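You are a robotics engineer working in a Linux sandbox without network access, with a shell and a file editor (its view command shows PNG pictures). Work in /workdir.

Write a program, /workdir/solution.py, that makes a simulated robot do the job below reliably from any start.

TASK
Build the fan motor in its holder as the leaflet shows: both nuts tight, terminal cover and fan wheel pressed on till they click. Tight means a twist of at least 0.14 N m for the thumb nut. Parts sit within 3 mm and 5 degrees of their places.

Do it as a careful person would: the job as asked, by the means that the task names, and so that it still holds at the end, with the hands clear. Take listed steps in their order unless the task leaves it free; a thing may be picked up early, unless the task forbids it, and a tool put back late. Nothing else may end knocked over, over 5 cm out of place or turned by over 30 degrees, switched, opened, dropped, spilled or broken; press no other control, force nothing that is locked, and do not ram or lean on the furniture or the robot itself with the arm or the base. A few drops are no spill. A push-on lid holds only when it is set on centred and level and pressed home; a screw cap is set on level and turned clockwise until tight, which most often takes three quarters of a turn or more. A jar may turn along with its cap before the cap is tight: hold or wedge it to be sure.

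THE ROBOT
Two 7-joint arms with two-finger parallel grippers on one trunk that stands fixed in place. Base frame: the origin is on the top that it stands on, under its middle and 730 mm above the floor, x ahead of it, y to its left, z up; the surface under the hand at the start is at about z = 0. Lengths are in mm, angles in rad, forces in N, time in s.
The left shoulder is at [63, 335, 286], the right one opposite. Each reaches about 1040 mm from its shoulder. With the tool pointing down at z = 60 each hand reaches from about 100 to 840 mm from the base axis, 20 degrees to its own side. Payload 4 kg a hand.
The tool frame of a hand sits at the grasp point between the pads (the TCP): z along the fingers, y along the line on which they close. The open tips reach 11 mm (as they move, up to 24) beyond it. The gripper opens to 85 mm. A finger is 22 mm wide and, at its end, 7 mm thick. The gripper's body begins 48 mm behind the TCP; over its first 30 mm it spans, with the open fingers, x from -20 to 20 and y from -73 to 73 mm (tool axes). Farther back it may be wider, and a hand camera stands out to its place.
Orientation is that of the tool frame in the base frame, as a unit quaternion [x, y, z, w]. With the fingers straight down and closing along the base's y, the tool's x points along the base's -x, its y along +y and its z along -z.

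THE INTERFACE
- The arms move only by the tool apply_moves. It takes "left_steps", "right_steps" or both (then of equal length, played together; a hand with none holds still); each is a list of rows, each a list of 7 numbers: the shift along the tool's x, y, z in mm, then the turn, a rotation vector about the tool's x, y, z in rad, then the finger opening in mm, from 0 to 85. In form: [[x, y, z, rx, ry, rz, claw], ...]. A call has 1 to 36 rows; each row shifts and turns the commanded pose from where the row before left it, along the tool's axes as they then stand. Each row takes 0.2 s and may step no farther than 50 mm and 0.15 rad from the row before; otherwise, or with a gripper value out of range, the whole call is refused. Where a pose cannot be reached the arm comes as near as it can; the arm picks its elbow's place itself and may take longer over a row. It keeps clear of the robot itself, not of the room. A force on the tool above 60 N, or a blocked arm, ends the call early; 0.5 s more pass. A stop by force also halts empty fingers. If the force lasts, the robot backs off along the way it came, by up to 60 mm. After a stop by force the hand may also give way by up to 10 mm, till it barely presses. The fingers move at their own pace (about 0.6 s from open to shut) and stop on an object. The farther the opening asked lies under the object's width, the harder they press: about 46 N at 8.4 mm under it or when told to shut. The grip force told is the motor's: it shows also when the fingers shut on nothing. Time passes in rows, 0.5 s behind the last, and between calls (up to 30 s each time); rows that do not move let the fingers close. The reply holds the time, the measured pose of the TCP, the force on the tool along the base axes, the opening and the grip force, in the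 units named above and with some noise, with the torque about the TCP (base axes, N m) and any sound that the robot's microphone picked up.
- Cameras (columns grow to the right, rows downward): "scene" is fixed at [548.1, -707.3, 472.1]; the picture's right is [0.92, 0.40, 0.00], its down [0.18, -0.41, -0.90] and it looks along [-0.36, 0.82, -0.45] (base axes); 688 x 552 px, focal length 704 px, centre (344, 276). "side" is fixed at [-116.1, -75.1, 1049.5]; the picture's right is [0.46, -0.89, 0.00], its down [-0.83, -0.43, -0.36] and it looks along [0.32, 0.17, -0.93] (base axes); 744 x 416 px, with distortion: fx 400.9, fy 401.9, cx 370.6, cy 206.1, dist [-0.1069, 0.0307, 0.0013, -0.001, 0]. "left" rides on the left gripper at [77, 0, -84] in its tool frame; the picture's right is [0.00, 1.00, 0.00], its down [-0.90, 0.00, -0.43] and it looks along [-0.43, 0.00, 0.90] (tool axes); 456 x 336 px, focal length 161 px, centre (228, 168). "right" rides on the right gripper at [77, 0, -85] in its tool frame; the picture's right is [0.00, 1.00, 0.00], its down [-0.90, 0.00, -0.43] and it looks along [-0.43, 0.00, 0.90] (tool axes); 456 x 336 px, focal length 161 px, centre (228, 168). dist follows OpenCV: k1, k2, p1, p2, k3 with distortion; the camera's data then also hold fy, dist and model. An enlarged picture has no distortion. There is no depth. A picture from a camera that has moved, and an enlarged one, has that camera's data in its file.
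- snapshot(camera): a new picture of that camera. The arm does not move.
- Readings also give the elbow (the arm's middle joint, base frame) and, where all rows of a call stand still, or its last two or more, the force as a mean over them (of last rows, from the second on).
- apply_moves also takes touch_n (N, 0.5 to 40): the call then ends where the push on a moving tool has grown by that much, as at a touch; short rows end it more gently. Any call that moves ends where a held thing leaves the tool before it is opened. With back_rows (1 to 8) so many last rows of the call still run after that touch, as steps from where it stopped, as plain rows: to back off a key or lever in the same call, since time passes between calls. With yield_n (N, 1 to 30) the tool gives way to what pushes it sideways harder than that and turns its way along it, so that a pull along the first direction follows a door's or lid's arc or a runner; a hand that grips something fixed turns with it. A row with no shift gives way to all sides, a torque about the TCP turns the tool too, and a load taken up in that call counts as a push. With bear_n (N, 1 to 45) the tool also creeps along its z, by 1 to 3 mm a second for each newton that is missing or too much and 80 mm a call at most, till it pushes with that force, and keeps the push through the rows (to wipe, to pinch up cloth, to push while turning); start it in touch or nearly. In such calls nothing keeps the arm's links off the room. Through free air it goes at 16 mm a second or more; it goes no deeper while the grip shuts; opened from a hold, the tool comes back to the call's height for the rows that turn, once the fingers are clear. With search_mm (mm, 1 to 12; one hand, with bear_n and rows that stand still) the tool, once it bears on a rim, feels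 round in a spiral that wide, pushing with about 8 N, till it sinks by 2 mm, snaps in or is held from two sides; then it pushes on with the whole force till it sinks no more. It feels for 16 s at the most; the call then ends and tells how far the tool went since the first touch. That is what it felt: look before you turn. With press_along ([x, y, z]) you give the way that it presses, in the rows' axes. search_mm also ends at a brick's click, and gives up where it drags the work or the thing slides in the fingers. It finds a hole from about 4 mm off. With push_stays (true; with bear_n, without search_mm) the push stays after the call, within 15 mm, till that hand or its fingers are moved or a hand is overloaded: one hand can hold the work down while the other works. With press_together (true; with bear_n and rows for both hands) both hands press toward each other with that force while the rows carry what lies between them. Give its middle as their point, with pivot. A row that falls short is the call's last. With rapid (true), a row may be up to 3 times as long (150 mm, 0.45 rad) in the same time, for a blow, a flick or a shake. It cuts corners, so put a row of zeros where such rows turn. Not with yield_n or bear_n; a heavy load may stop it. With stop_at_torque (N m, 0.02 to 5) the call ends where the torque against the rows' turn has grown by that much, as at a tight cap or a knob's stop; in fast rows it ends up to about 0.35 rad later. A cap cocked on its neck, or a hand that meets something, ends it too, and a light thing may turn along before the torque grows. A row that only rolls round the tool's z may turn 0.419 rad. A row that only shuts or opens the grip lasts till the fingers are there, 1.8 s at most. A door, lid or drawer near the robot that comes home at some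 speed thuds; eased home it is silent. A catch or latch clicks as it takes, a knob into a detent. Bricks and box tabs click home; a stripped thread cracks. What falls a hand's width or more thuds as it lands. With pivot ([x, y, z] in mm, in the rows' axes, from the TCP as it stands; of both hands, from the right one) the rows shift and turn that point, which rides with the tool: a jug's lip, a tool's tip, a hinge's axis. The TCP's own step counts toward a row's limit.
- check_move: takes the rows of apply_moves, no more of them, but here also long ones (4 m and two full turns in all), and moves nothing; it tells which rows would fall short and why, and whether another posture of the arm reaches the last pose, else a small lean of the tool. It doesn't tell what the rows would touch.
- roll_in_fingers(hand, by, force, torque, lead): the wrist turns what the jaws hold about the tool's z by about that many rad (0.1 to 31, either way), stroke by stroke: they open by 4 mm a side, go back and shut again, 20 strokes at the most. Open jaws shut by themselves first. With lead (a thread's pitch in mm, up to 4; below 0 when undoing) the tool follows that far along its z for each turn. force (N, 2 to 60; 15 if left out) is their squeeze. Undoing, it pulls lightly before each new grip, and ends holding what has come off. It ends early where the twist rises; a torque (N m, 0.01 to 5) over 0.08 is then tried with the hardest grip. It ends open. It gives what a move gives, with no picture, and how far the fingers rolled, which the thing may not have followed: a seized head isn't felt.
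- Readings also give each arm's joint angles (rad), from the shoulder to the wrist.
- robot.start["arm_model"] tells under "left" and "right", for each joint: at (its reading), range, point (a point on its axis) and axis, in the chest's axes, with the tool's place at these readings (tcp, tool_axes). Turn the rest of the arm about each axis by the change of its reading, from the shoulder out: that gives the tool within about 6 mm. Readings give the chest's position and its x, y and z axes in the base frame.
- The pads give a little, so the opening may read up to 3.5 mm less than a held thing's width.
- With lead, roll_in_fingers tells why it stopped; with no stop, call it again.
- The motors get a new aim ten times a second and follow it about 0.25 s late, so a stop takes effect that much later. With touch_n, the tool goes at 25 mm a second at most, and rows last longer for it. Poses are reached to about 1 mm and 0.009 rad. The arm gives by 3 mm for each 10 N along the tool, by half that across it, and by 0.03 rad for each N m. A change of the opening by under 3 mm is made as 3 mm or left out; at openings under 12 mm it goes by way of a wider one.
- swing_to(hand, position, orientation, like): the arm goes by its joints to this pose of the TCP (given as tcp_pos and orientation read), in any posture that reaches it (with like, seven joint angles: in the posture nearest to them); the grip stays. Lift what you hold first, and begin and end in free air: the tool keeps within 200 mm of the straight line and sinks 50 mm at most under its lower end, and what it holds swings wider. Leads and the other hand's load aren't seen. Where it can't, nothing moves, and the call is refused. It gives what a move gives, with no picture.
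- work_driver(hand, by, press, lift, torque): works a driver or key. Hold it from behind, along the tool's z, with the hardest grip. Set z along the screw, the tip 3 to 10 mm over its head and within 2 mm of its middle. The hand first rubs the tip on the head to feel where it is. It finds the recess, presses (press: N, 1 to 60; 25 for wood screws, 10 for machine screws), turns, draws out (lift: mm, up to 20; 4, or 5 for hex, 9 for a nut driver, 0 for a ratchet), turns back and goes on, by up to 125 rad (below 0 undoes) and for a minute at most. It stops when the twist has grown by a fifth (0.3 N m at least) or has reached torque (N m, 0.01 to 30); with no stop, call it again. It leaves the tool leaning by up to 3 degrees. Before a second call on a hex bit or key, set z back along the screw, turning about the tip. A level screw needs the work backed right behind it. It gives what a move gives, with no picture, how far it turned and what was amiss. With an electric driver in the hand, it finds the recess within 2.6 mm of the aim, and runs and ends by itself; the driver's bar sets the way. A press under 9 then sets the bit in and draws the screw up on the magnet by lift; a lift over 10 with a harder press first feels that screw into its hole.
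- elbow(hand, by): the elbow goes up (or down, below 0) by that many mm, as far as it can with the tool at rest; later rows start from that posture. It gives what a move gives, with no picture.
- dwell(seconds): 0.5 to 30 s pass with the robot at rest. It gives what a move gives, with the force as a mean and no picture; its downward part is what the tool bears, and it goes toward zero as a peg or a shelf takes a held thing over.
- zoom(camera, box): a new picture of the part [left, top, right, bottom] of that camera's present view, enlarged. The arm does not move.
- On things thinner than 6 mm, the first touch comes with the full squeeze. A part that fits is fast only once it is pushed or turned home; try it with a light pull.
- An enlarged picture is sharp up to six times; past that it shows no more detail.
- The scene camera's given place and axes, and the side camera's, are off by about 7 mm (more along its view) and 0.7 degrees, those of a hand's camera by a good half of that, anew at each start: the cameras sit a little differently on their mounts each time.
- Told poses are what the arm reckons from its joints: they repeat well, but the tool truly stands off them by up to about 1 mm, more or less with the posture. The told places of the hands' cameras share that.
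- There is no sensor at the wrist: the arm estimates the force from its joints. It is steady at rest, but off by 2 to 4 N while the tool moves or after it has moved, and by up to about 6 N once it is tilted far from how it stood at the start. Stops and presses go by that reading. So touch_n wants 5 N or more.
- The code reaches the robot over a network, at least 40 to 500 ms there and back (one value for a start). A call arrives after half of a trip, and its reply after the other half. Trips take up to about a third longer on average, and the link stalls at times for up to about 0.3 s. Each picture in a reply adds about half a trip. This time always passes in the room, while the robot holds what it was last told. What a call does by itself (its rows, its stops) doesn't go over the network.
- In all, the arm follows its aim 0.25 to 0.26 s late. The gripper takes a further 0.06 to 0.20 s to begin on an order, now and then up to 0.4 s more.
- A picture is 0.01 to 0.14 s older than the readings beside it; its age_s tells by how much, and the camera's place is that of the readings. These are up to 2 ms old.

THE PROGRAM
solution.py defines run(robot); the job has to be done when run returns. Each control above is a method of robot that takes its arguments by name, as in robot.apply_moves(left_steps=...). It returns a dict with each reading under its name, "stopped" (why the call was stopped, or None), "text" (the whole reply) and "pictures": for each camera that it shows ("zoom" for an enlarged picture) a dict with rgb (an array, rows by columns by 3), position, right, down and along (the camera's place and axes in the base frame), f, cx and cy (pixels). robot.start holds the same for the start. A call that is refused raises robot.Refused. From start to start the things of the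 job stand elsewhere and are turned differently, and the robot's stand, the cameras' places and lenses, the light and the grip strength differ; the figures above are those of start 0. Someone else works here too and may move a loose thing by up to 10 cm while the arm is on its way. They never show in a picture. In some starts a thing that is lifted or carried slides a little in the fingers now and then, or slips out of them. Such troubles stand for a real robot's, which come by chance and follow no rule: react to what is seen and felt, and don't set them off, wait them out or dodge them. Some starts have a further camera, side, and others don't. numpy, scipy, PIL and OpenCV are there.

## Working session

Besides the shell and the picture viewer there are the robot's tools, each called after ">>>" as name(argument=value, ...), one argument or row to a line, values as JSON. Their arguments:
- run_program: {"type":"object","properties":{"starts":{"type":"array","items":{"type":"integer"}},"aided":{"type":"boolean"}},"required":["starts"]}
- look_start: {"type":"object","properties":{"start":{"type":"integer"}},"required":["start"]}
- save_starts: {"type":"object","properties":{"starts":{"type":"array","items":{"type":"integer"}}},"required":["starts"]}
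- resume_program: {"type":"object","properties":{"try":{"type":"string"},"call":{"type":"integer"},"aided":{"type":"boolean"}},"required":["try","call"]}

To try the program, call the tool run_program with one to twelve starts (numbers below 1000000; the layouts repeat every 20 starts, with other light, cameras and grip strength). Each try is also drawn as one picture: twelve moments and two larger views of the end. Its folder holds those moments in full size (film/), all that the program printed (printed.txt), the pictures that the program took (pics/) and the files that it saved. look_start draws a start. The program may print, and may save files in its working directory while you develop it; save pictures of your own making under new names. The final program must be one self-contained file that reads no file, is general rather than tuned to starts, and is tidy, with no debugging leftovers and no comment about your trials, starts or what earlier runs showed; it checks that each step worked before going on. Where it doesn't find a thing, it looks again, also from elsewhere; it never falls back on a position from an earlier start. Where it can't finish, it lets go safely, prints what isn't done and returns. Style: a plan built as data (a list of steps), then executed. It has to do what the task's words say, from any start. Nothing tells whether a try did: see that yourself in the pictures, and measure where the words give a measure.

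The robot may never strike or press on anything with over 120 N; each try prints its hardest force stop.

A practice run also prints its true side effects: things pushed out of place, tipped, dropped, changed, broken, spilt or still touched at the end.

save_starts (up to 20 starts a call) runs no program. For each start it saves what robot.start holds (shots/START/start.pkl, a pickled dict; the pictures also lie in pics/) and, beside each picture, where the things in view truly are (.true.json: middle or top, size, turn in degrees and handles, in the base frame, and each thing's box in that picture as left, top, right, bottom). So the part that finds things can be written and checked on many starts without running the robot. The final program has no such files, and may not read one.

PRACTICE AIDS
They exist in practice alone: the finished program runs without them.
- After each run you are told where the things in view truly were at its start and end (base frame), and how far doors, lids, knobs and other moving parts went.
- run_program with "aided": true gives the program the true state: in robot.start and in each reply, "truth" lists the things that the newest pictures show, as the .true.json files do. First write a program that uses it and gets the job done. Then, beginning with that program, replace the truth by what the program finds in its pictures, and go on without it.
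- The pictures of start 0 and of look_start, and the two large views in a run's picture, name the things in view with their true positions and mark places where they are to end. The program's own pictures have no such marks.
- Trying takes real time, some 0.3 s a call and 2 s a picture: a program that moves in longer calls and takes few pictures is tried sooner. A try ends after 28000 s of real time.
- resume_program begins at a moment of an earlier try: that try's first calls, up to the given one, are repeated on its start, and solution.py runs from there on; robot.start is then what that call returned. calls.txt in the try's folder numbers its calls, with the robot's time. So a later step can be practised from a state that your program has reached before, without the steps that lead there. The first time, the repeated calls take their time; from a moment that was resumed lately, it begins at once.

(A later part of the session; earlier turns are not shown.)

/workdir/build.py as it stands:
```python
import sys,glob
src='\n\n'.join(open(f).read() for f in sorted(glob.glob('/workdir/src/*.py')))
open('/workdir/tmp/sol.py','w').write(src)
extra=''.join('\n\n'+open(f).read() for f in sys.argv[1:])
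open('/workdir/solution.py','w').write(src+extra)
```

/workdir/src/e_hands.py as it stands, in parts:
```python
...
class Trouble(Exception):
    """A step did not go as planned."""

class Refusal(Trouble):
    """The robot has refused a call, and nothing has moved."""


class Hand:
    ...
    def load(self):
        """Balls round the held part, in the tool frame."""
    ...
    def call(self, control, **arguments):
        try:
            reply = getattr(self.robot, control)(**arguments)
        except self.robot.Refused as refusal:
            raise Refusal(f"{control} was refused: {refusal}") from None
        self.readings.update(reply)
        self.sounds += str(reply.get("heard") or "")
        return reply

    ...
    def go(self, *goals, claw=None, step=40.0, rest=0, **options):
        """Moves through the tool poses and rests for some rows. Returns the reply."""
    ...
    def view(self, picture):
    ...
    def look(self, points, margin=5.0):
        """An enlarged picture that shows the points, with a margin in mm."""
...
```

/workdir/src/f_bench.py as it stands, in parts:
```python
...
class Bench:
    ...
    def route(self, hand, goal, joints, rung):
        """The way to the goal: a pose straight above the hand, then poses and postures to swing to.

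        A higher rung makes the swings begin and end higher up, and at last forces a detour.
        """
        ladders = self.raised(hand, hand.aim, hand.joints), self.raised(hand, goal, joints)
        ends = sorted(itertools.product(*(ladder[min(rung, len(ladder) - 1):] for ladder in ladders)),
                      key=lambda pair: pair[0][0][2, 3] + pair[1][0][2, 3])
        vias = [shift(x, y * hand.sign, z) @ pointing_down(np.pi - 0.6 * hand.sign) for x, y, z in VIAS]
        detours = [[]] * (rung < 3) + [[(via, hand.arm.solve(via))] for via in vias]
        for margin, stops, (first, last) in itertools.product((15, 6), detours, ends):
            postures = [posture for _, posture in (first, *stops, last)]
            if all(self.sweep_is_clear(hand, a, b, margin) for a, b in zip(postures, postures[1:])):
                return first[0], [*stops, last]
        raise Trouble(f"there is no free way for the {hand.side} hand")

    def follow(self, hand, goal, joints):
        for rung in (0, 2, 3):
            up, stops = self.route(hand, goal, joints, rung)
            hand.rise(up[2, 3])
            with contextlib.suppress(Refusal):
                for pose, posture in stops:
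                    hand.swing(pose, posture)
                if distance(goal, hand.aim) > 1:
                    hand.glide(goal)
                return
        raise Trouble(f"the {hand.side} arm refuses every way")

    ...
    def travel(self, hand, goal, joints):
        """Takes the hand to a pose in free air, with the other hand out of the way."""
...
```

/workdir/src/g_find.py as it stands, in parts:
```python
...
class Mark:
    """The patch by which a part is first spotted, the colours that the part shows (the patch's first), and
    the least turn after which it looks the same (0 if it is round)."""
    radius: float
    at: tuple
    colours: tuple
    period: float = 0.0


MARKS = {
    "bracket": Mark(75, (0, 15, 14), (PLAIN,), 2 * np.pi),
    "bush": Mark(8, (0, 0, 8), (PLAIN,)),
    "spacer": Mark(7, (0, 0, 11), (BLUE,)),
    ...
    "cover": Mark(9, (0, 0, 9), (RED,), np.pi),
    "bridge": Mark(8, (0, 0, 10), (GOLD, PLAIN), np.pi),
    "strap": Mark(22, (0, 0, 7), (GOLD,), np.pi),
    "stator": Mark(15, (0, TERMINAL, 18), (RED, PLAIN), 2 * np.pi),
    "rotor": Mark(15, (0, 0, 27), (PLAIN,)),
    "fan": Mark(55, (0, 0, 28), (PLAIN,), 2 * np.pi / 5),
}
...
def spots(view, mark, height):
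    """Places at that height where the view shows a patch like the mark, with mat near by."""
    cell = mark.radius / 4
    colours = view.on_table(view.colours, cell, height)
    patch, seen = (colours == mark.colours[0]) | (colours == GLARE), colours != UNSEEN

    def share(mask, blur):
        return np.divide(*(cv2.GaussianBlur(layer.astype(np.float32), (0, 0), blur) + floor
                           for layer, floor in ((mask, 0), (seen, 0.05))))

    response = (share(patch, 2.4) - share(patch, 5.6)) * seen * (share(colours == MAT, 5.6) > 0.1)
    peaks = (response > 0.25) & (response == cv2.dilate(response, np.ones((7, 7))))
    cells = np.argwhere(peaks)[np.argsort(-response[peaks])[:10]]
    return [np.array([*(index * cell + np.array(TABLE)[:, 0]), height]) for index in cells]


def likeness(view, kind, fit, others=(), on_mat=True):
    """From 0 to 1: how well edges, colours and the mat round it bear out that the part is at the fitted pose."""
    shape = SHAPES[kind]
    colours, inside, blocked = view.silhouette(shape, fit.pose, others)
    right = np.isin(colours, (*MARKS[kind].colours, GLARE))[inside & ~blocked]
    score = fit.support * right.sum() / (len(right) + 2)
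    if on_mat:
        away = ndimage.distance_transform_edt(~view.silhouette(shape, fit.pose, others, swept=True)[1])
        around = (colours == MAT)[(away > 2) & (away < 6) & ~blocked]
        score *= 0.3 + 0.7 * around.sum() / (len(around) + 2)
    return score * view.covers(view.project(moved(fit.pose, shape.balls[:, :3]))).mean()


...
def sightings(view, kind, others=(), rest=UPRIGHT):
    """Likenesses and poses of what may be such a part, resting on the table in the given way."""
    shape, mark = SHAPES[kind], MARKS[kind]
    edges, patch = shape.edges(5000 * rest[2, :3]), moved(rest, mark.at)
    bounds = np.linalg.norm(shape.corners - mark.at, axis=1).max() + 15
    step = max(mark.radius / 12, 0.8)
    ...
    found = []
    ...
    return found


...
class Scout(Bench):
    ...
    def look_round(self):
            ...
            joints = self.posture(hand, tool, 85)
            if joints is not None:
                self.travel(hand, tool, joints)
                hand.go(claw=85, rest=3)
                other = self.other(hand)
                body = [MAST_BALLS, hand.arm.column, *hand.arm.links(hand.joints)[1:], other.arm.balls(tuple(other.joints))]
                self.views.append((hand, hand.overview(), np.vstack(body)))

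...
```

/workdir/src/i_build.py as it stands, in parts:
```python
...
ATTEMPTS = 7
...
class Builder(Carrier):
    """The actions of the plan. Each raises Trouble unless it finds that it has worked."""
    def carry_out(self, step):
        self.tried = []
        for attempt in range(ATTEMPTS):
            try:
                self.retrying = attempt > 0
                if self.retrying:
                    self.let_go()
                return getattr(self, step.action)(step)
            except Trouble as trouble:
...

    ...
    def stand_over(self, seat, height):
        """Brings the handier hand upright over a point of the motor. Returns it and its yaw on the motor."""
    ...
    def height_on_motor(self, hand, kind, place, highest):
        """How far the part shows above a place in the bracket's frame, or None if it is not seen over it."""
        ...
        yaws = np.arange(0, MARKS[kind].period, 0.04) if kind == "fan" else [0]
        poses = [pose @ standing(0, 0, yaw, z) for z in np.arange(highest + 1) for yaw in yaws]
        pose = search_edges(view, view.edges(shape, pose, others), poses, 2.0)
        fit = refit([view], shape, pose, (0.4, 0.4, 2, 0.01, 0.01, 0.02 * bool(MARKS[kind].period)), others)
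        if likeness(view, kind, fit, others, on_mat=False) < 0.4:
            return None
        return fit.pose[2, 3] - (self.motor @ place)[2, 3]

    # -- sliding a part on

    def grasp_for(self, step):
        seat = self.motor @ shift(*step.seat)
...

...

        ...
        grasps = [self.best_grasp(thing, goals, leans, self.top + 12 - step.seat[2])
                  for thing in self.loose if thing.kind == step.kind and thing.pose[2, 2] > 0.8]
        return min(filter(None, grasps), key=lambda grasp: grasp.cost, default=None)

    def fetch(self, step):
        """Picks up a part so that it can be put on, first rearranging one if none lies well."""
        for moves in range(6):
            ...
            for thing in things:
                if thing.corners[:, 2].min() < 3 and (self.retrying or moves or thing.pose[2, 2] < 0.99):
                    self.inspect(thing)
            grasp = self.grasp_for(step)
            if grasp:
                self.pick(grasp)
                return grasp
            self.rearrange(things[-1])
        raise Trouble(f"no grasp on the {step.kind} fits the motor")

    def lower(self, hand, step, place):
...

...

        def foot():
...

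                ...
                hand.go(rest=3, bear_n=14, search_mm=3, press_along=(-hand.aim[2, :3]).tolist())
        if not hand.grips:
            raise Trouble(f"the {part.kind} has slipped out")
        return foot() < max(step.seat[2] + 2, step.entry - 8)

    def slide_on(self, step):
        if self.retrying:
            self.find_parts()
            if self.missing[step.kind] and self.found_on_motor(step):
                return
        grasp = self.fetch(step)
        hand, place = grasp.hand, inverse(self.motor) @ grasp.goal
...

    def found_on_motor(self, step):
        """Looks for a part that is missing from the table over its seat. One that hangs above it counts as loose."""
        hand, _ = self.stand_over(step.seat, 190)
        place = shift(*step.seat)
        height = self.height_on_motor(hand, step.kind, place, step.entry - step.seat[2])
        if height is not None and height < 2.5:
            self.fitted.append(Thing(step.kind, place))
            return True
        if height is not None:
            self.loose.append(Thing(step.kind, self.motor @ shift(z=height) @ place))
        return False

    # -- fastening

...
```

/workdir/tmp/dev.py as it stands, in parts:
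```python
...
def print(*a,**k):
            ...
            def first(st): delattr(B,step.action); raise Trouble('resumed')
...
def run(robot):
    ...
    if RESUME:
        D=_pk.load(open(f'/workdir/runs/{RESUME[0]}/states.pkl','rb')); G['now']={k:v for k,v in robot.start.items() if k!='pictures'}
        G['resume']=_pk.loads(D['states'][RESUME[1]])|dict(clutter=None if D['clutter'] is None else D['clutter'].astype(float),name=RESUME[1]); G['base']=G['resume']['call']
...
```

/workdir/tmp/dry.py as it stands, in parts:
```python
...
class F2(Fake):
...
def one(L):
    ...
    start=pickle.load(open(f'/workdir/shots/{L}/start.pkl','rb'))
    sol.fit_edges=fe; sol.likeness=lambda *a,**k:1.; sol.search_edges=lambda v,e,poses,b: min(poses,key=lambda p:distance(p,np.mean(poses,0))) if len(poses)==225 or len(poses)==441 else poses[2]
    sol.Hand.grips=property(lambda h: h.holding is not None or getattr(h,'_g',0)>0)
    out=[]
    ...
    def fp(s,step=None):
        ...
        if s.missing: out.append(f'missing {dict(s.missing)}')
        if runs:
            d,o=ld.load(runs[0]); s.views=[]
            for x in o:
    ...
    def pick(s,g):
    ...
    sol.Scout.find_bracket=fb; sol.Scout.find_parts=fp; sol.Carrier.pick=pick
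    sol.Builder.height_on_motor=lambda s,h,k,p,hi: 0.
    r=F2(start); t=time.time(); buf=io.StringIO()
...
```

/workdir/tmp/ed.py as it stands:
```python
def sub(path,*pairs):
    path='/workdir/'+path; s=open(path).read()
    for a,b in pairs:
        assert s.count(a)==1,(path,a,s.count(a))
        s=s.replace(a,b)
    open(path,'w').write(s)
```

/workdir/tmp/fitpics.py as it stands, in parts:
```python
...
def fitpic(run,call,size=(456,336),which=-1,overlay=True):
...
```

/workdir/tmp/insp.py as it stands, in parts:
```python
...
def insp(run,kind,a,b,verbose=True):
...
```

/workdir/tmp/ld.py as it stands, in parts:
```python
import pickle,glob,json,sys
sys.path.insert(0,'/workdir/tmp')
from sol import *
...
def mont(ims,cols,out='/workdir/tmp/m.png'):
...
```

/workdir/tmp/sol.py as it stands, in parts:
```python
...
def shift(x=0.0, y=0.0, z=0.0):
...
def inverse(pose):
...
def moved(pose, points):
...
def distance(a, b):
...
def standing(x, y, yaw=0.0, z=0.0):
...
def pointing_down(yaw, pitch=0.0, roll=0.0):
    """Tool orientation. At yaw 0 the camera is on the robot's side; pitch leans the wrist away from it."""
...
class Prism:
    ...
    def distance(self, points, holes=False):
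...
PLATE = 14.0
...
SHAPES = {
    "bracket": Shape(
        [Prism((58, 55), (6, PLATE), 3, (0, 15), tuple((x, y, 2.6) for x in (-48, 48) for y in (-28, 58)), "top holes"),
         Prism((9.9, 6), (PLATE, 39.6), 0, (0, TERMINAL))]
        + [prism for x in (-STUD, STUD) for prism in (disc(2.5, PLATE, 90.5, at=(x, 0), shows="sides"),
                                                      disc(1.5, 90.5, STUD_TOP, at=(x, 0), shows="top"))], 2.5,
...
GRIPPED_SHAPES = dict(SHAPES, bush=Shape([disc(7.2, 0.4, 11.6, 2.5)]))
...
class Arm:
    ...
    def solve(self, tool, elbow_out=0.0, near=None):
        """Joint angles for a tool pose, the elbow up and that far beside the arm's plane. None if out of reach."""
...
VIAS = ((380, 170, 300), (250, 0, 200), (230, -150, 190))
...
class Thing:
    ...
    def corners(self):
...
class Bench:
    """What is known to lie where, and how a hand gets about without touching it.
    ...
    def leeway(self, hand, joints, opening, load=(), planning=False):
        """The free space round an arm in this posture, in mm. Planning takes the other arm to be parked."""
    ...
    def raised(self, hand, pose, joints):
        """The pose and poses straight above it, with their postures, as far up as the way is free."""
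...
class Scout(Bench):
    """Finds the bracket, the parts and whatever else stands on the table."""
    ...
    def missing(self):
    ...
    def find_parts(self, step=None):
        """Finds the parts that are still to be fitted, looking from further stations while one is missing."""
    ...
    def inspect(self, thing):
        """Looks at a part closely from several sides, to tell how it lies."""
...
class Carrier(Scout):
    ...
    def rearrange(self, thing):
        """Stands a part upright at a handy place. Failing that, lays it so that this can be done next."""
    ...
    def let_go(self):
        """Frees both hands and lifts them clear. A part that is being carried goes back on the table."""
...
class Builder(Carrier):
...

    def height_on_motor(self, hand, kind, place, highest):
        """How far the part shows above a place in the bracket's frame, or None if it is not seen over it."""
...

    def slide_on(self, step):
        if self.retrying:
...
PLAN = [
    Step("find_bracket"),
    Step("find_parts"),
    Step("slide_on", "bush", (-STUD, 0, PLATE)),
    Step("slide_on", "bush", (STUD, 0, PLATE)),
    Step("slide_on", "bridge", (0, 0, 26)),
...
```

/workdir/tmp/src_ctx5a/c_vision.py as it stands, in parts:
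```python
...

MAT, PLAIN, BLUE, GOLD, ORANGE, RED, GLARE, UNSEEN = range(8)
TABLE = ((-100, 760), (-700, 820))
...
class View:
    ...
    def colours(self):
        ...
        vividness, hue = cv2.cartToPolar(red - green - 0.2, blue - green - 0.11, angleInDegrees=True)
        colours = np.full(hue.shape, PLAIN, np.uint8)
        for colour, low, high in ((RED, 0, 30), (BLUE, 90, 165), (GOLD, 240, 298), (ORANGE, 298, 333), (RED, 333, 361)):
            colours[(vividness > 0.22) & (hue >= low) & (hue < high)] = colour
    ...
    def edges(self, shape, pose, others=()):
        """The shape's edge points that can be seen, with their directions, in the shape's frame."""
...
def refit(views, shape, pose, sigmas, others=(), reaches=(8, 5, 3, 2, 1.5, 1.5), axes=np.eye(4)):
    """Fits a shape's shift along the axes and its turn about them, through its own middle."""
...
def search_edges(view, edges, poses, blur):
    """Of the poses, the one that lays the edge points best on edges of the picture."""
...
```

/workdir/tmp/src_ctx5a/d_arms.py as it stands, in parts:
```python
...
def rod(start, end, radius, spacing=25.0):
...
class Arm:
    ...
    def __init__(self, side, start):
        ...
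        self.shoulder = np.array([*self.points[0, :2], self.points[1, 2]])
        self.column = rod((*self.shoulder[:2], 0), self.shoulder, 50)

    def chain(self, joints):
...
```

```bash
cd /workdir && python - <<'E'
import sys; sys.path.insert(0,'tmp')
from ed import sub
sub('src/d_arms.py',("        self.column = rod((*self.shoulder[:2], 0), self.shoulder, 50)\n",
"        self.column = np.vstack([rod((*self.shoulder[:2], 0), self.shoulder, 50), (*self.shoulder, 68)])\n"))
sub('src/c_vision.py',("MAT, PLAIN, BLUE, GOLD, ORANGE, RED, GLARE, UNSEEN = range(8)","MAT, PLAIN, DARK, BLUE, GOLD, ORANGE, RED, GLARE, UNSEEN = range(9)"),
("        colours = np.full(hue.shape, PLAIN, np.uint8)\n","        colours = np.where(green < -0.3, DARK, PLAIN).astype(np.uint8)\n"))
sub('src/g_find.py',
('''    """The patch by which a part is first spotted, the colours that the part shows (the patch's first), and
    the least turn after which it looks the same (0 if it is round)."""
    radius: float
    at: tuple
    colours: tuple
    period: float = 0.0

''','''    """The patch by which a part is first spotted, its colours, the least turn after which the part
    looks the same (0 if it is round), and the colours of the rest of it."""
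    radius: float
    at: tuple
    colours: tuple
    period: float = 0.0
    elsewhere: tuple = ()

'''),
('''MARKS = {
    "bracket": Mark(75, (0, 15, 14), (PLAIN,), 2 * np.pi),
    "bush": Mark(8, (0, 0, 8), (PLAIN,)),''','''GREY = (PLAIN, DARK)
MARKS = {
    "bracket": Mark(75, (0, 15, 14), GREY, 2 * np.pi),
    "bush": Mark(8, (0, 0, 8), (DARK,)),'''),
("(GOLD, PLAIN), np.pi)","(GOLD,), np.pi, GREY)"),("(RED, PLAIN), 2 * np.pi)","(RED,), 2 * np.pi, GREY)"),
("(0, 0, 27), (PLAIN,))","(0, 0, 27), GREY)"),("(0, 0, 28), (PLAIN,), 2","(0, 0, 28), GREY, 2"),
("(colours == mark.colours[0]) | (colours == GLARE), colours","np.isin(colours, (*mark.colours, GLARE)), colours"),
('''    shape = SHAPES[kind]
    colours, inside, blocked''','''    shape, mark = SHAPES[kind], MARKS[kind]
    colours, inside, blocked'''),
("(*MARKS[kind].colours, GLARE))[inside","(*mark.colours, *mark.elsewhere, GLARE))[inside"),
('''            if joints is not None:
                self.travel(hand, tool, joints)
                hand.go(rest=2)
                views.append(hand.look(points, margin))
''','''            if joints is not None:
                with contextlib.suppress(NoWay):
                    self.travel(hand, tool, joints)
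                    hand.go(rest=2)
                    views.append(hand.look(points, margin))
'''))
sub('src/e_hands.py',('''class Refusal(Trouble):
    """The robot has refused a call, and nothing has moved."""
''','''class NoWay(Trouble):
    """A move cannot be made, and has not been begun."""
'''),("raise Refusal(","raise NoWay("))
sub('src/f_bench.py',("suppress(Refusal)","suppress(NoWay)"),('raise Trouble(f"there is no free','raise NoWay(f"there is no free'),('raise Trouble(f"the {hand.side} arm refuses','raise NoWay(f"the {hand.side} arm refuses'))
E
python build.py; cat > tmp/t4.py <<'E'
# likeness of present and absent parts over their seats
import sys; sys.path.insert(0,'/workdir/tmp')
from ld import *
import collections
D=collections.defaultdict(list)
for run in sys.argv[1:]:
    S=pickle.load(open(run+'/states.pkl','rb')); d,out=load(run); st={k:pickle.loads(v) for k,v in S['states'].items()}
    for i,step in enumerate(PLAN):
        if step.action!='slide_on' or f's{i}' not in st: continue
        for present in (0,1):
            s=st.get(f's{i+present}')
            if s is None or (i==2 and not present): continue
            f=[f for f in S['fits'] if f['who']=='height_on_motor' and f['call']<=s['call']][-1]
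            o=[o for o in out if o['call']==f['call']-1][0]; v=view(o,S['lens'][o['side']=='right'])
            shape=SHAPES[step.kind]; fitted=st[f's{i}']['fitted']
            pose=s['motor']@(s['fitted'][-1][1] if present else shift(*step.seat))
            others=[(SHAPES['bracket'],s['motor'])]+[(SHAPES[k],s['motor']@p) for k,p in fitted]
            yaws=np.arange(0,MARKS['fan'].period,.04) if step.kind=='fan' else [0]
            poses=[pose@standing(0,0,y,z) for z in np.arange(step.entry-step.seat[2]+1) for y in yaws]
            p=search_edges(v,v.edges(shape,pose,others),poses,2.)
            fit=refit([v],shape,p,(.4,.4,2,.01,.01,.02*bool(MARKS[step.kind].period)),others)
            D[step.kind,present].append('%.2f@%.0f'%(likeness(v,step.kind,fit,others,on_mat=False),fit.pose[2,3]-pose[2,3]))
for k in sorted(D): print(k,' '.join(D[k]))
E
python tmp/t4.py runs/017_start2[0-4] runs/020_start2[245]
```

```text
('bridge', 0) 0.18@1 0.20@2 0.16@0 0.18@-1 0.17@-0 0.13@2 0.17@-1
('bridge', 1) 0.86@-2 0.89@-1 0.88@1 0.91@-1 0.53@2 0.87@-2 0.61@1
('bush', 0) 0.02@20 0.08@33 0.06@28 0.00@78 0.05@36 0.06@29 0.04@31 0.00@53
('bush', 1) 0.52@0 0.62@1 0.49@0 0.54@4 0.44@-1 0.23@-1 0.90@-1 0.93@1 0.55@2 0.78@3 0.46@0 0.57@2 0.66@1 0.65@-1 0.52@1
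('collar', 0) 0.00@-3 0.00@-3 0.00@-1 0.00@-2 0.00@24
('collar', 1) 0.81@1 0.72@2 0.72@-1 0.75@1 0.74@-0
('cover', 0) 0.14@0 0.32@1 0.25@8 0.30@3
('cover', 1) 0.98@-0 0.96@-1 0.92@-0 0.91@0
('fan', 0) 0.02@9 0.02@-1 0.03@2 0.06@1
('fan', 1) 0.73@-0 0.63@-0
('nut', 0) 0.02@1 0.16@6 0.01@1 0.21@4 0.02@2 0.02@5 0.28@3 0.32@-1 0.02@1 0.01@5
('nut', 1) 0.84@-0 0.83@-0 0.74@0 0.87@-1 0.64@-2 0.84@-1 0.89@-0 0.84@-0 0.80@-3
('rotor', 0) 0.36@1 0.24@-2 0.33@0 0.35@-1 0.36@1 0.34@1 0.32@-1
('rotor', 1) 0.87@1 0.99@1 0.86@-2 0.88@1 0.91@-3
('spacer', 0) 0.00@2 0.00@27 0.00@16 0.00@-1 0.04@30 0.00@1 0.00@4 0.00@30 0.00@36 0.00@33
('spacer', 1) 0.73@-1 0.80@1 0.00@33 0.74@0 0.78@-1 0.81@0 0.82@5 0.75@1 0.03@24 0.77@-0
('stator', 0) 0.14@31 0.18@3 0.20@-1 0.15@29 0.11@43 0.09@47 0.11@44
('stator', 1) 0.96@-0 0.89@-2 0.95@-0 0.93@-2 0.95@-1 0.94@-1 0.89@-2
('strap', 0) 0.01@0 0.01@0 0.02@-1 0.01@-1 0.00@-1
('strap', 1) 0.89@0 0.87@1 0.92@0 0.92@1 0.88@-0
```

```bash
cd /workdir && python - <<'E'
import sys; sys.path.insert(0,'/workdir/tmp')
from fitpics import *
ims=[]
for run in ('017_start20','017_start22','020_start22','020_start25'):
    S=pickle.load(open(f'runs/{run}/states.pkl','rb'))
    for f in [f for f in S['fits'] if f['who']=='height_on_motor' and f['kind']=='bush'][:2]:
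        ims.append(fitpic(run,f['call'],(342,252)))
mont(ims,4)
E
```

```text
(no output)
```

View /workdir/tmp/m.png

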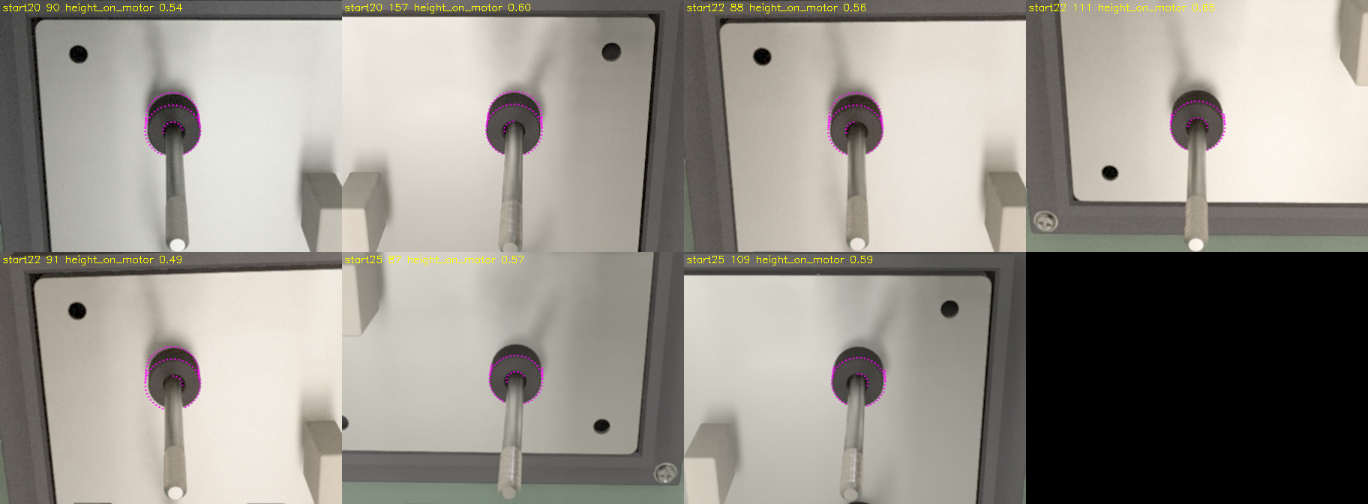

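```bash
cd /workdir && python - <<'E'
import sys; sys.path.insert(0,'tmp')
from ed import sub
sub('src/i_build.py',
('''        poses = [pose @ standing(0, 0, yaw, z) for z in np.arange(highest + 1) for yaw in yaws]
        pose = search_edges(view, view.edges(shape, pose, others), poses, 2.0)
        fit = refit([view], shape, pose, (0.4, 0.4, 2, 0.01, 0.01, 0.02 * bool(MARKS[kind].period)), others)
        if likeness(view, kind, fit, others, on_mat=False) < 0.4:
            return None
        return fit.pose[2, 3] - (self.motor @ place)[2, 3]
''','''        sigmas = (0.4, 0.4, 2, 0.01, 0.01, 0.02 * bool(MARKS[kind].period))
        best, height = 0.43, None
        for model, lowest in itertools.product((shape, GRIPPED_SHAPES[kind]), np.arange(0, highest, 9)):
            poses = [pose @ standing(0, 0, yaw, z) for z in np.arange(lowest, min(lowest + 9, highest + 1)) for yaw in yaws]
            fit = refit([view], model, search_edges(view, view.edges(model, poses[0], others), poses, 2.0), sigmas, others)
            score = likeness(view, kind, fit, others, on_mat=False)
            if score > best:
                best, height = score, fit.pose[2, 3] - pose[2, 3]
        return height
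'''),
('''        if not hand.grips:
            raise Trouble(f"the {part.kind} has slipped out")
        return foot() < max(step.seat[2] + 2, step.entry - 8)
''','''        return foot() < max(step.seat[2] + 2, step.entry - 8) or not hand.grips
'''),
('''            self.find_parts()
            if self.missing[step.kind] and self.found_on_motor(step):
                return
''','''            place = shift(*step.seat)
            height = self.height_on_motor(self.stand_over(step.seat, 190)[0], step.kind, place, step.entry - step.seat[2])
            if height is not None and height < 2.5:
                self.fitted.append(Thing(step.kind, place))
                return
            if height is not None:
                self.loose.append(Thing(step.kind, self.motor @ shift(z=height) @ place))
            else:
                self.find_parts()
'''),
('''    def found_on_motor(self, step):
        """Looks for a part that is missing from the table over its seat. One that hangs above it counts as loose."""
        hand, _ = self.stand_over(step.seat, 190)
        place = shift(*step.seat)
        height = self.height_on_motor(hand, step.kind, place, step.entry - step.seat[2])
        if height is not None and height < 2.5:
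            self.fitted.append(Thing(step.kind, place))
            return True
        if height is not None:
            self.loose.append(Thing(step.kind, self.motor @ shift(z=height) @ place))
        return False

''',''))
E
sed -n '/def slide_on/,/# -- fastening/p' src/i_build.py
```

```text
    def slide_on(self, step):
        if self.retrying:
            place = shift(*step.seat)
            height = self.height_on_motor(self.stand_over(step.seat, 190)[0], step.kind, place, step.entry - step.seat[2])
            if height is not None and height < 2.5:
                self.fitted.append(Thing(step.kind, place))
                return
            if height is not None:
                self.loose.append(Thing(step.kind, self.motor @ shift(z=height) @ place))
            else:
                self.find_parts()
        grasp = self.fetch(step)
        hand, place = grasp.hand, inverse(self.motor) @ grasp.goal
        for other in self.hands:
            other.sounds = ""
        self.travel(hand, shift(z=self.top + 12 - step.seat[2]) @ grasp.goal @ inverse(hand.holding.pose), grasp.goal_posture)
        if not any(self.lower(hand, step, place) for _ in range(3)):
            raise Trouble(f"the {step.kind} does not go on")
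        hand.holding = None
        hand.go(claw=grasp.grip.width + 8, rest=2)
        hand.rise(max(self.top, step.seat[2] + grasp.thing.shape.height) + 45)
        hand.go(rest=2)
        height = self.height_on_motor(hand, step.kind, place, 6)
        if height is None or height > 3:
            raise Trouble(f"the {step.kind} does not show at its seat")
        self.fitted.append(Thing(step.kind, place))

    # -- fastening
```

```bash
cd /workdir && python - <<'E'
import sys; sys.path.insert(0,'tmp')
from ed import sub
sub('src/i_build.py',
('''        self.tried = []
        for attempt in range(ATTEMPTS):
            try:
                self.retrying = attempt > 0
                if self.retrying:
                    self.let_go()
''','''        self.tried, self.delivered = [], False
        for self.attempt in range(ATTEMPTS):
            try:
                if self.attempt:
                    self.let_go()
'''),
("best, height = 0.43, None","best, height = 0.46, None"),
('''    def grasp_for(self, step):''','''    def grasp_for(self, step, things):'''),
('''                  for thing in self.loose if thing.kind == step.kind and thing.pose[2, 2] > 0.8]''','''                  for thing in things if thing.pose[2, 2] > 0.8]'''),
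('''                if thing.corners[:, 2].min() < 3 and (self.retrying or moves or thing.pose[2, 2] < 0.99):
                    self.inspect(thing)
            grasp = self.grasp_for(step)
            if grasp:
                self.pick(grasp)
                return grasp
            self.rearrange(things[-1])
        raise Trouble(f"no grasp on the {step.kind} fits the motor")
''','''                if self.attempt or moves or thing.pose[2, 2] < 0.99:
                    self.inspect(thing)
            grasp = self.grasp_for(step, things)
            if grasp:
                return grasp
            self.rearrange(things[-1])
        return None
'''),
('''"""Picks up a part so that it can be put on, first rearranging one if none lies well."""''','''"""A grasp by which a part on the table can be put on. If none lies well, one is rearranged first."""'''),
('''        if self.retrying:
            place = shift(*step.seat)
            height = self.height_on_motor(self.stand_over(step.seat, 190)[0], step.kind, place, step.entry - step.seat[2])
            if height is not None and height < 2.5:
                self.fitted.append(Thing(step.kind, place))
                return
            if height is not None:
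                self.loose.append(Thing(step.kind, self.motor @ shift(z=height) @ place))
            else:
                self.find_parts()
        grasp = self.fetch(step)
        hand, place = grasp.hand, inverse(self.motor) @ grasp.goal
        for other in self.hands:
            other.sounds = ""
        self.travel(hand, shift(z=self.top + 12 - step.seat[2]) @ grasp.goal @ inverse(hand.holding.pose), grasp.goal_posture)
''','''        """Puts a part on. After a mishap it may be on its seat already, hang above it, or lie anywhere."""
        place, height = shift(*step.seat), None
        if self.delivered or self.attempt > 1:
            hand, _ = self.stand_over(step.seat, 190)
            height = self.height_on_motor(hand, step.kind, place, step.entry - step.seat[2] + 3)
        if height is None:
            if self.attempt:
                self.find_parts()
            grasp = self.fetch(step)
        elif height > 3:
            self.loose = [thing for thing in self.loose if distance(thing.pose, self.motor) > 70 + thing.pose[2, 3]]
            self.loose.append(Thing(step.kind, self.motor @ shift(z=height) @ place))
            grasp = self.grasp_for(step, self.loose[-1:])
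        else:
            return self.fitted.append(Thing(step.kind, place))
        if grasp is None:
            raise Trouble(f"no grasp on the {step.kind} fits the motor")
        self.pick(grasp)
        hand, place = grasp.hand, inverse(self.motor) @ grasp.goal
        for other in self.hands:
            other.sounds = ""
        self.travel(hand, shift(z=self.top + 12 - step.seat[2]) @ grasp.goal @ inverse(hand.holding.pose), grasp.goal_posture)
        self.delivered = True
'''))
sub('src/i_build.py',("            self.loose = [thing for thing in self.loose if distance(thing.pose, self.motor) > 70 + thing.pose[2, 3]]\n",
"            self.loose = [thing for thing in self.loose if thing.corners[:, 2].min() < PLATE]\n"))
s=open('tmp/dry.py').read()
s=s.replace("sol.Builder.height_on_motor=lambda s,h,k,p,hi: 0.","sol.Builder.height_on_motor=lambda s,h,k,p,hi: 0.; sol.Scout.inspect=lambda s,t: None")
s=s.replace("if len(poses)==225 or len(poses)==441 else poses[2]","if len(poses)==225 or len(poses)==441 else poses[2] if len(poses)<1000 else poses[5*132+3*11+5]")
s=s.replace("        if runs:\n","        if 0:\n")
open('tmp/dry.py','w').write(s)
E
python build.py; time python tmp/dry.py 2>&1 | cut -c1-330
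```

```text
0 t=792 cpu=17 busR busR briL32* briR staL rotL spaL spaL23* spaL colL strL nutL nutL covL fanR 
1 t=868 cpu=19 busL busR briL staL23* staR rotR49 spaR spaL colL strL11 nutL nutR23* nutL covR23* covR fanL 
2 t=691 cpu=12 busR busR briL11 staL rotL spaL spaL colL strL nutL nutR covR fanR 
3 t=760 cpu=11 busL busL briR staR11 rotR spaR spaL colR strL nutR nutL covR fanR 
4 t=767 cpu=12 busL busL11 briR11E staL rotL spaL spaR colR strR nutL nutR covL fanR 
5 t=761 cpu=12 busL busL briR11E staL rotR spaR spaL11 colL11 strL nutR nutL11 covL fanR 
6 t=717 cpu=12 busL busL briL staL11 rotR49 spaL spaL colL strR nutR nutL covL fanR 
7 t=761 cpu=12 busR busR briL staR23* staR rotL spaL spaL colL strR nutR nutR covR fanL 
8 t=782 cpu=12 busL busL11 briL32* briL11 staR rotL spaL spaR colL strR nutL nutR covR fanR 
9 t=833 cpu=15 busL busR briR staL rotR spaL spaL colR strL32*E strL40*E strL nutR nutL covR fanR slide on strap: there is no free way for the left hand
10 t=709 cpu=11 busL busL briL staL rotR spaR spaL colR strL nutL nutR covR fanR 
11 t=702 cpu=17 busL busL briR staL rotL spaR spaL23* spaL23* colR strR nutR nutL covR fanR slide on spacer: there is no free way for the left hand
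12 t=790 cpu=13 busR busR briR staL23* staR rotL spaR spaL colL strL nutL nutR covL fanL 
13 t=709 cpu=11 busL busL briL staR rotR spaR spaR colR strR nutR nutL covL fanR 
14 t=759 cpu=12 busL busL briR staL rotR spaL spaL colL11 strR nutR nutL covR11 fanR 
15 t=715 cpu=13 busL busL briL staR rotR spaR spaR colL strR nutR nutR covR fanL 
16 t=839 cpu=20 busL busL briL staL rotR spaL spaL32* spaL colL strR nutL nutR covR40* covL fanR 
17 t=744 cpu=13 busL busR briR staL rotL spaL spaL colR strR nutL nutL covR fanR 
18 t=766 cpu=12 busL busL briL11 staR rotR spaL spaR colR11 strL nutL nutR covL fanL 
19 t=740 cpu=11 busL busR briL staL rotL spaL spaR colR strR nutL nutL covLE fanR 
real	2m15.007s
user	4m25.630s
sys	0m0.152s
```

```bash
cd /workdir && cat > tmp/t5.py <<'E'
import sys; sys.path.insert(0,'/workdir/tmp')
import dry, sol, traceback
from ld import *
r0=sol.Bench.route
def route(s,hand,goal,joints,rung):
    try: return r0(s,hand,goal,joints,rung)
    except NoWay:
        print('NOWAY',[f.name for f in traceback.extract_stack()[-5:-1]],hand.aim[:3,3],goal[:3,3],hand.joints,joints,file=sys.stderr)
        for name,(p,q) in (('from',(hand.aim,hand.joints)),('to',(goal,joints))):
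            lad=s.raised(hand,p,q); print(name,len(lad),[round(s.leeway(hand,q,hand.opening,hand.load),1) for _,q in lad],file=sys.stderr)
            for x,y,z in VIAS:
                via=shift(x,y*hand.sign,z)@pointing_down(np.pi-.6*hand.sign); qv=hand.arm.solve(via)
                for _,q in (lad[0],lad[-1]):
                    n=int(np.abs(qv-q).max()/.04)+2; print('   via',x,[round(s.leeway(hand,a,hand.opening,hand.load)) for a in np.linspace(q,qv,n)][:30:2],file=sys.stderr)
        raise
sol.Bench.route=route
for L in (9,11): print(dry.one(L))
E
python tmp/t5.py 2>&1 | cut -c1-220
```

```text
NOWAY ['pick', 'pick', 'travel', 'follow'] [400. 370. 470.] [  45.26 -238.72  105.  ] [ 0.03  0.08  0.18  1.25 -0.02  1.81 -2.3 ] [1.75 0.62 0.03 1.93 1.16 0.24 1.58]
from 1 [40.0]
   via 380 [40, 40, 40, 40, 40, 40, 40, 40, 40, 40, 40, 40, 40, 40, 40]
   via 380 [40, 40, 40, 40, 40, 40, 40, 40, 40, 40, 40, 40, 40, 40, 40]
   via 250 [40, 40, 40, 40, 40, 40, 40, 40, 40, 40, 40, 40, 40, 40, 40]
   via 250 [40, 40, 40, 40, 40, 40, 40, 40, 40, 40, 40, 40, 40, 40, 40]
   via 230 [40, 40, 40, 40, 40, 40, 40, 40, 40, 40, 40, 40, 40, 40, 40]
   via 230 [40, 40, 40, 40, 40, 40, 40, 40, 40, 40, 40, 40, 40, 40, 40]
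to 1 [np.float64(5.6)]
   via 380 [6, -4, 2, 36, 40, 40, 40, 40, 40, 40, 40, 40, 40, 40, 40]
   via 380 [6, -4, 2, 36, 40, 40, 40, 40, 40, 40, 40, 40, 40, 40, 40]
   via 250 [6, 6, -2, 0, 0, 10, 27, 40, 40, 40, 40, 40, 40, 40, 40]
   via 250 [6, 6, -2, 0, 0, 10, 27, 40, 40, 40, 40, 40, 40, 40, 40]
   via 230 [6, 3, -11, -17, -23, -25, -17, -1, 18, 16, 9, 5, 5, 9, 16]
   via 230 [6, 3, -11, -17, -23, -25, -17, -1, 18, 16, 9, 5, 5, 9, 16]
NOWAY ['pick', 'pick', 'travel', 'follow'] [400. 370. 470.] [  38.54 -225.38  116.66] [ 0.03  0.08  0.17  1.25 -0.01  1.81 -2.3 ] [ 1.54  0.59  0.04  1.82 -0.5   0.42 -2.25]
from 1 [40.0]
   via 380 [40, 40, 40, 40, 40, 40, 40, 40, 40, 40, 40, 40, 40, 40, 40]
   via 380 [40, 40, 40, 40, 40, 40, 40, 40, 40, 40, 40, 40, 40, 40, 40]
   via 250 [40, 40, 40, 40, 40, 40, 40, 40, 40, 40, 40, 40, 40, 40, 40]
   via 250 [40, 40, 40, 40, 40, 40, 40, 40, 40, 40, 40, 40, 40, 40, 40]
   via 230 [40, 40, 40, 40, 40, 40, 40, 40, 40, 40, 40, 40, 40, 40, 40]
   via 230 [40, 40, 40, 40, 40, 40, 40, 40, 40, 40, 40, 40, 40, 40, 40]
to 1 [np.float64(1.8)]
   via 380 [2, 1, 3, 7, 15, 24, 36, 40, 40, 40, 40, 40, 40, 40, 40]
   via 380 [2, 1, 3, 7, 15, 24, 36, 40, 40, 40, 40, 40, 40, 40, 40]
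   via 250 [2, 5, 9, 15, 21, 29, 38, 40, 40, 40, 40, 40, 40, 40, 40]
   via 250 [2, 5, 9, 15, 21, 29, 38, 40, 40, 40, 40, 40, 40, 40, 40]
   via 230 [2, 1, 1, 2, 3, 5, 7, 10, 14, 19, 24, 30, 37, 40, 40]
   via 230 [2, 1, 1, 2, 3, 5, 7, 10, 14, 19, 24, 30, 37, 40, 40]
NOWAY ['pick', 'pick', 'travel', 'follow'] [400. 370. 470.] [  36.52 -225.09  116.66] [ 0.03  0.08  0.17  1.25 -0.01  1.81 -2.3 ] [ 1.35  0.63 -0.45  1.83  0.85  0.47  2.19]
from 1 [40.0]
   via 380 [40, 40, 40, 40, 40, 40, 40, 40, 40, 40, 40, 40, 40, 40, 40]
   via 380 [40, 40, 40, 40, 40, 40, 40, 40, 40, 40, 40, 40, 40, 40, 40]
   via 250 [40, 40, 40, 40, 40, 40, 40, 40, 40, 40, 40, 40, 40, 40, 40]
   via 250 [40, 40, 40, 40, 40, 40, 40, 40, 40, 40, 40, 40, 40, 40, 40]
   via 230 [40, 40, 40, 40, 40, 40, 40, 40, 40, 40, 40, 40, 40, 40, 40]
   via 230 [40, 40, 40, 40, 40, 40, 40, 40, 40, 40, 40, 40, 40, 40, 40]
to 1 [np.float64(0.7)]
   via 380 [1, 0, 14, 37, 40, 40, 40, 40, 40, 40, 40, 40, 40, 40, 40]
   via 380 [1, 0, 14, 37, 40, 40, 40, 40, 40, 40, 40, 40, 40, 40, 40]
   via 250 [1, 1, 6, 14, 24, 37, 40, 40, 40, 40, 40, 40, 40, 40, 40]
   via 250 [1, 1, 6, 14, 24, 37, 40, 40, 40, 40, 40, 40, 40, 40, 40]
   via 230 [1, -1, -1, 2, 8, 15, 14, 13, 13, 16, 21, 27, 30, 23, 18]
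   via 230 [1, -1, -1, 2, 8, 15, 14, 13, 13, 16, 21, 27, 30, 23, 18]
9 t=833 cpu=18 busL busR briR staL rotR spaL spaL colR strL32*E strL40*E strL nutR nutL covR fanR slide on strap: there is no free way for the left hand
11 t=702 cpu=18 busL busL briR staL rotL spaR spaL23* spaL23* colR strR nutR nutL covR fanR slide on spacer: there is no free way for the left hand
```

```bash
cd /workdir && sed -i 's/itertools.product((15, 6), detours, ends)/itertools.product((15, 6, 0), detours, ends)/' src/f_bench.py && python build.py tmp/rec.py tmp/dev.py && grep -n "retrying\|found_on_motor" solution.py; python tmp/dry.py 9 11 | cut -c1-250; python tmp/t4.py runs/020_start24 | head -4
```

```text
9 t=833 cpu=17 busL busR briR staL rotR spaL spaL colR strL32*E strL40*E strL nutR nutL covR fanR slide on strap: there is no free way for the left hand
11 t=753 cpu=16 busL busL briR staL rotL spaR spaL23* spaR colR strL nutL nutL covR fanR 
('bridge', 0) 0.13@2
('bridge', 1) 0.87@-2
('bush', 0) 0.04@31
('bush', 1) 0.57@2 0.66@1
```

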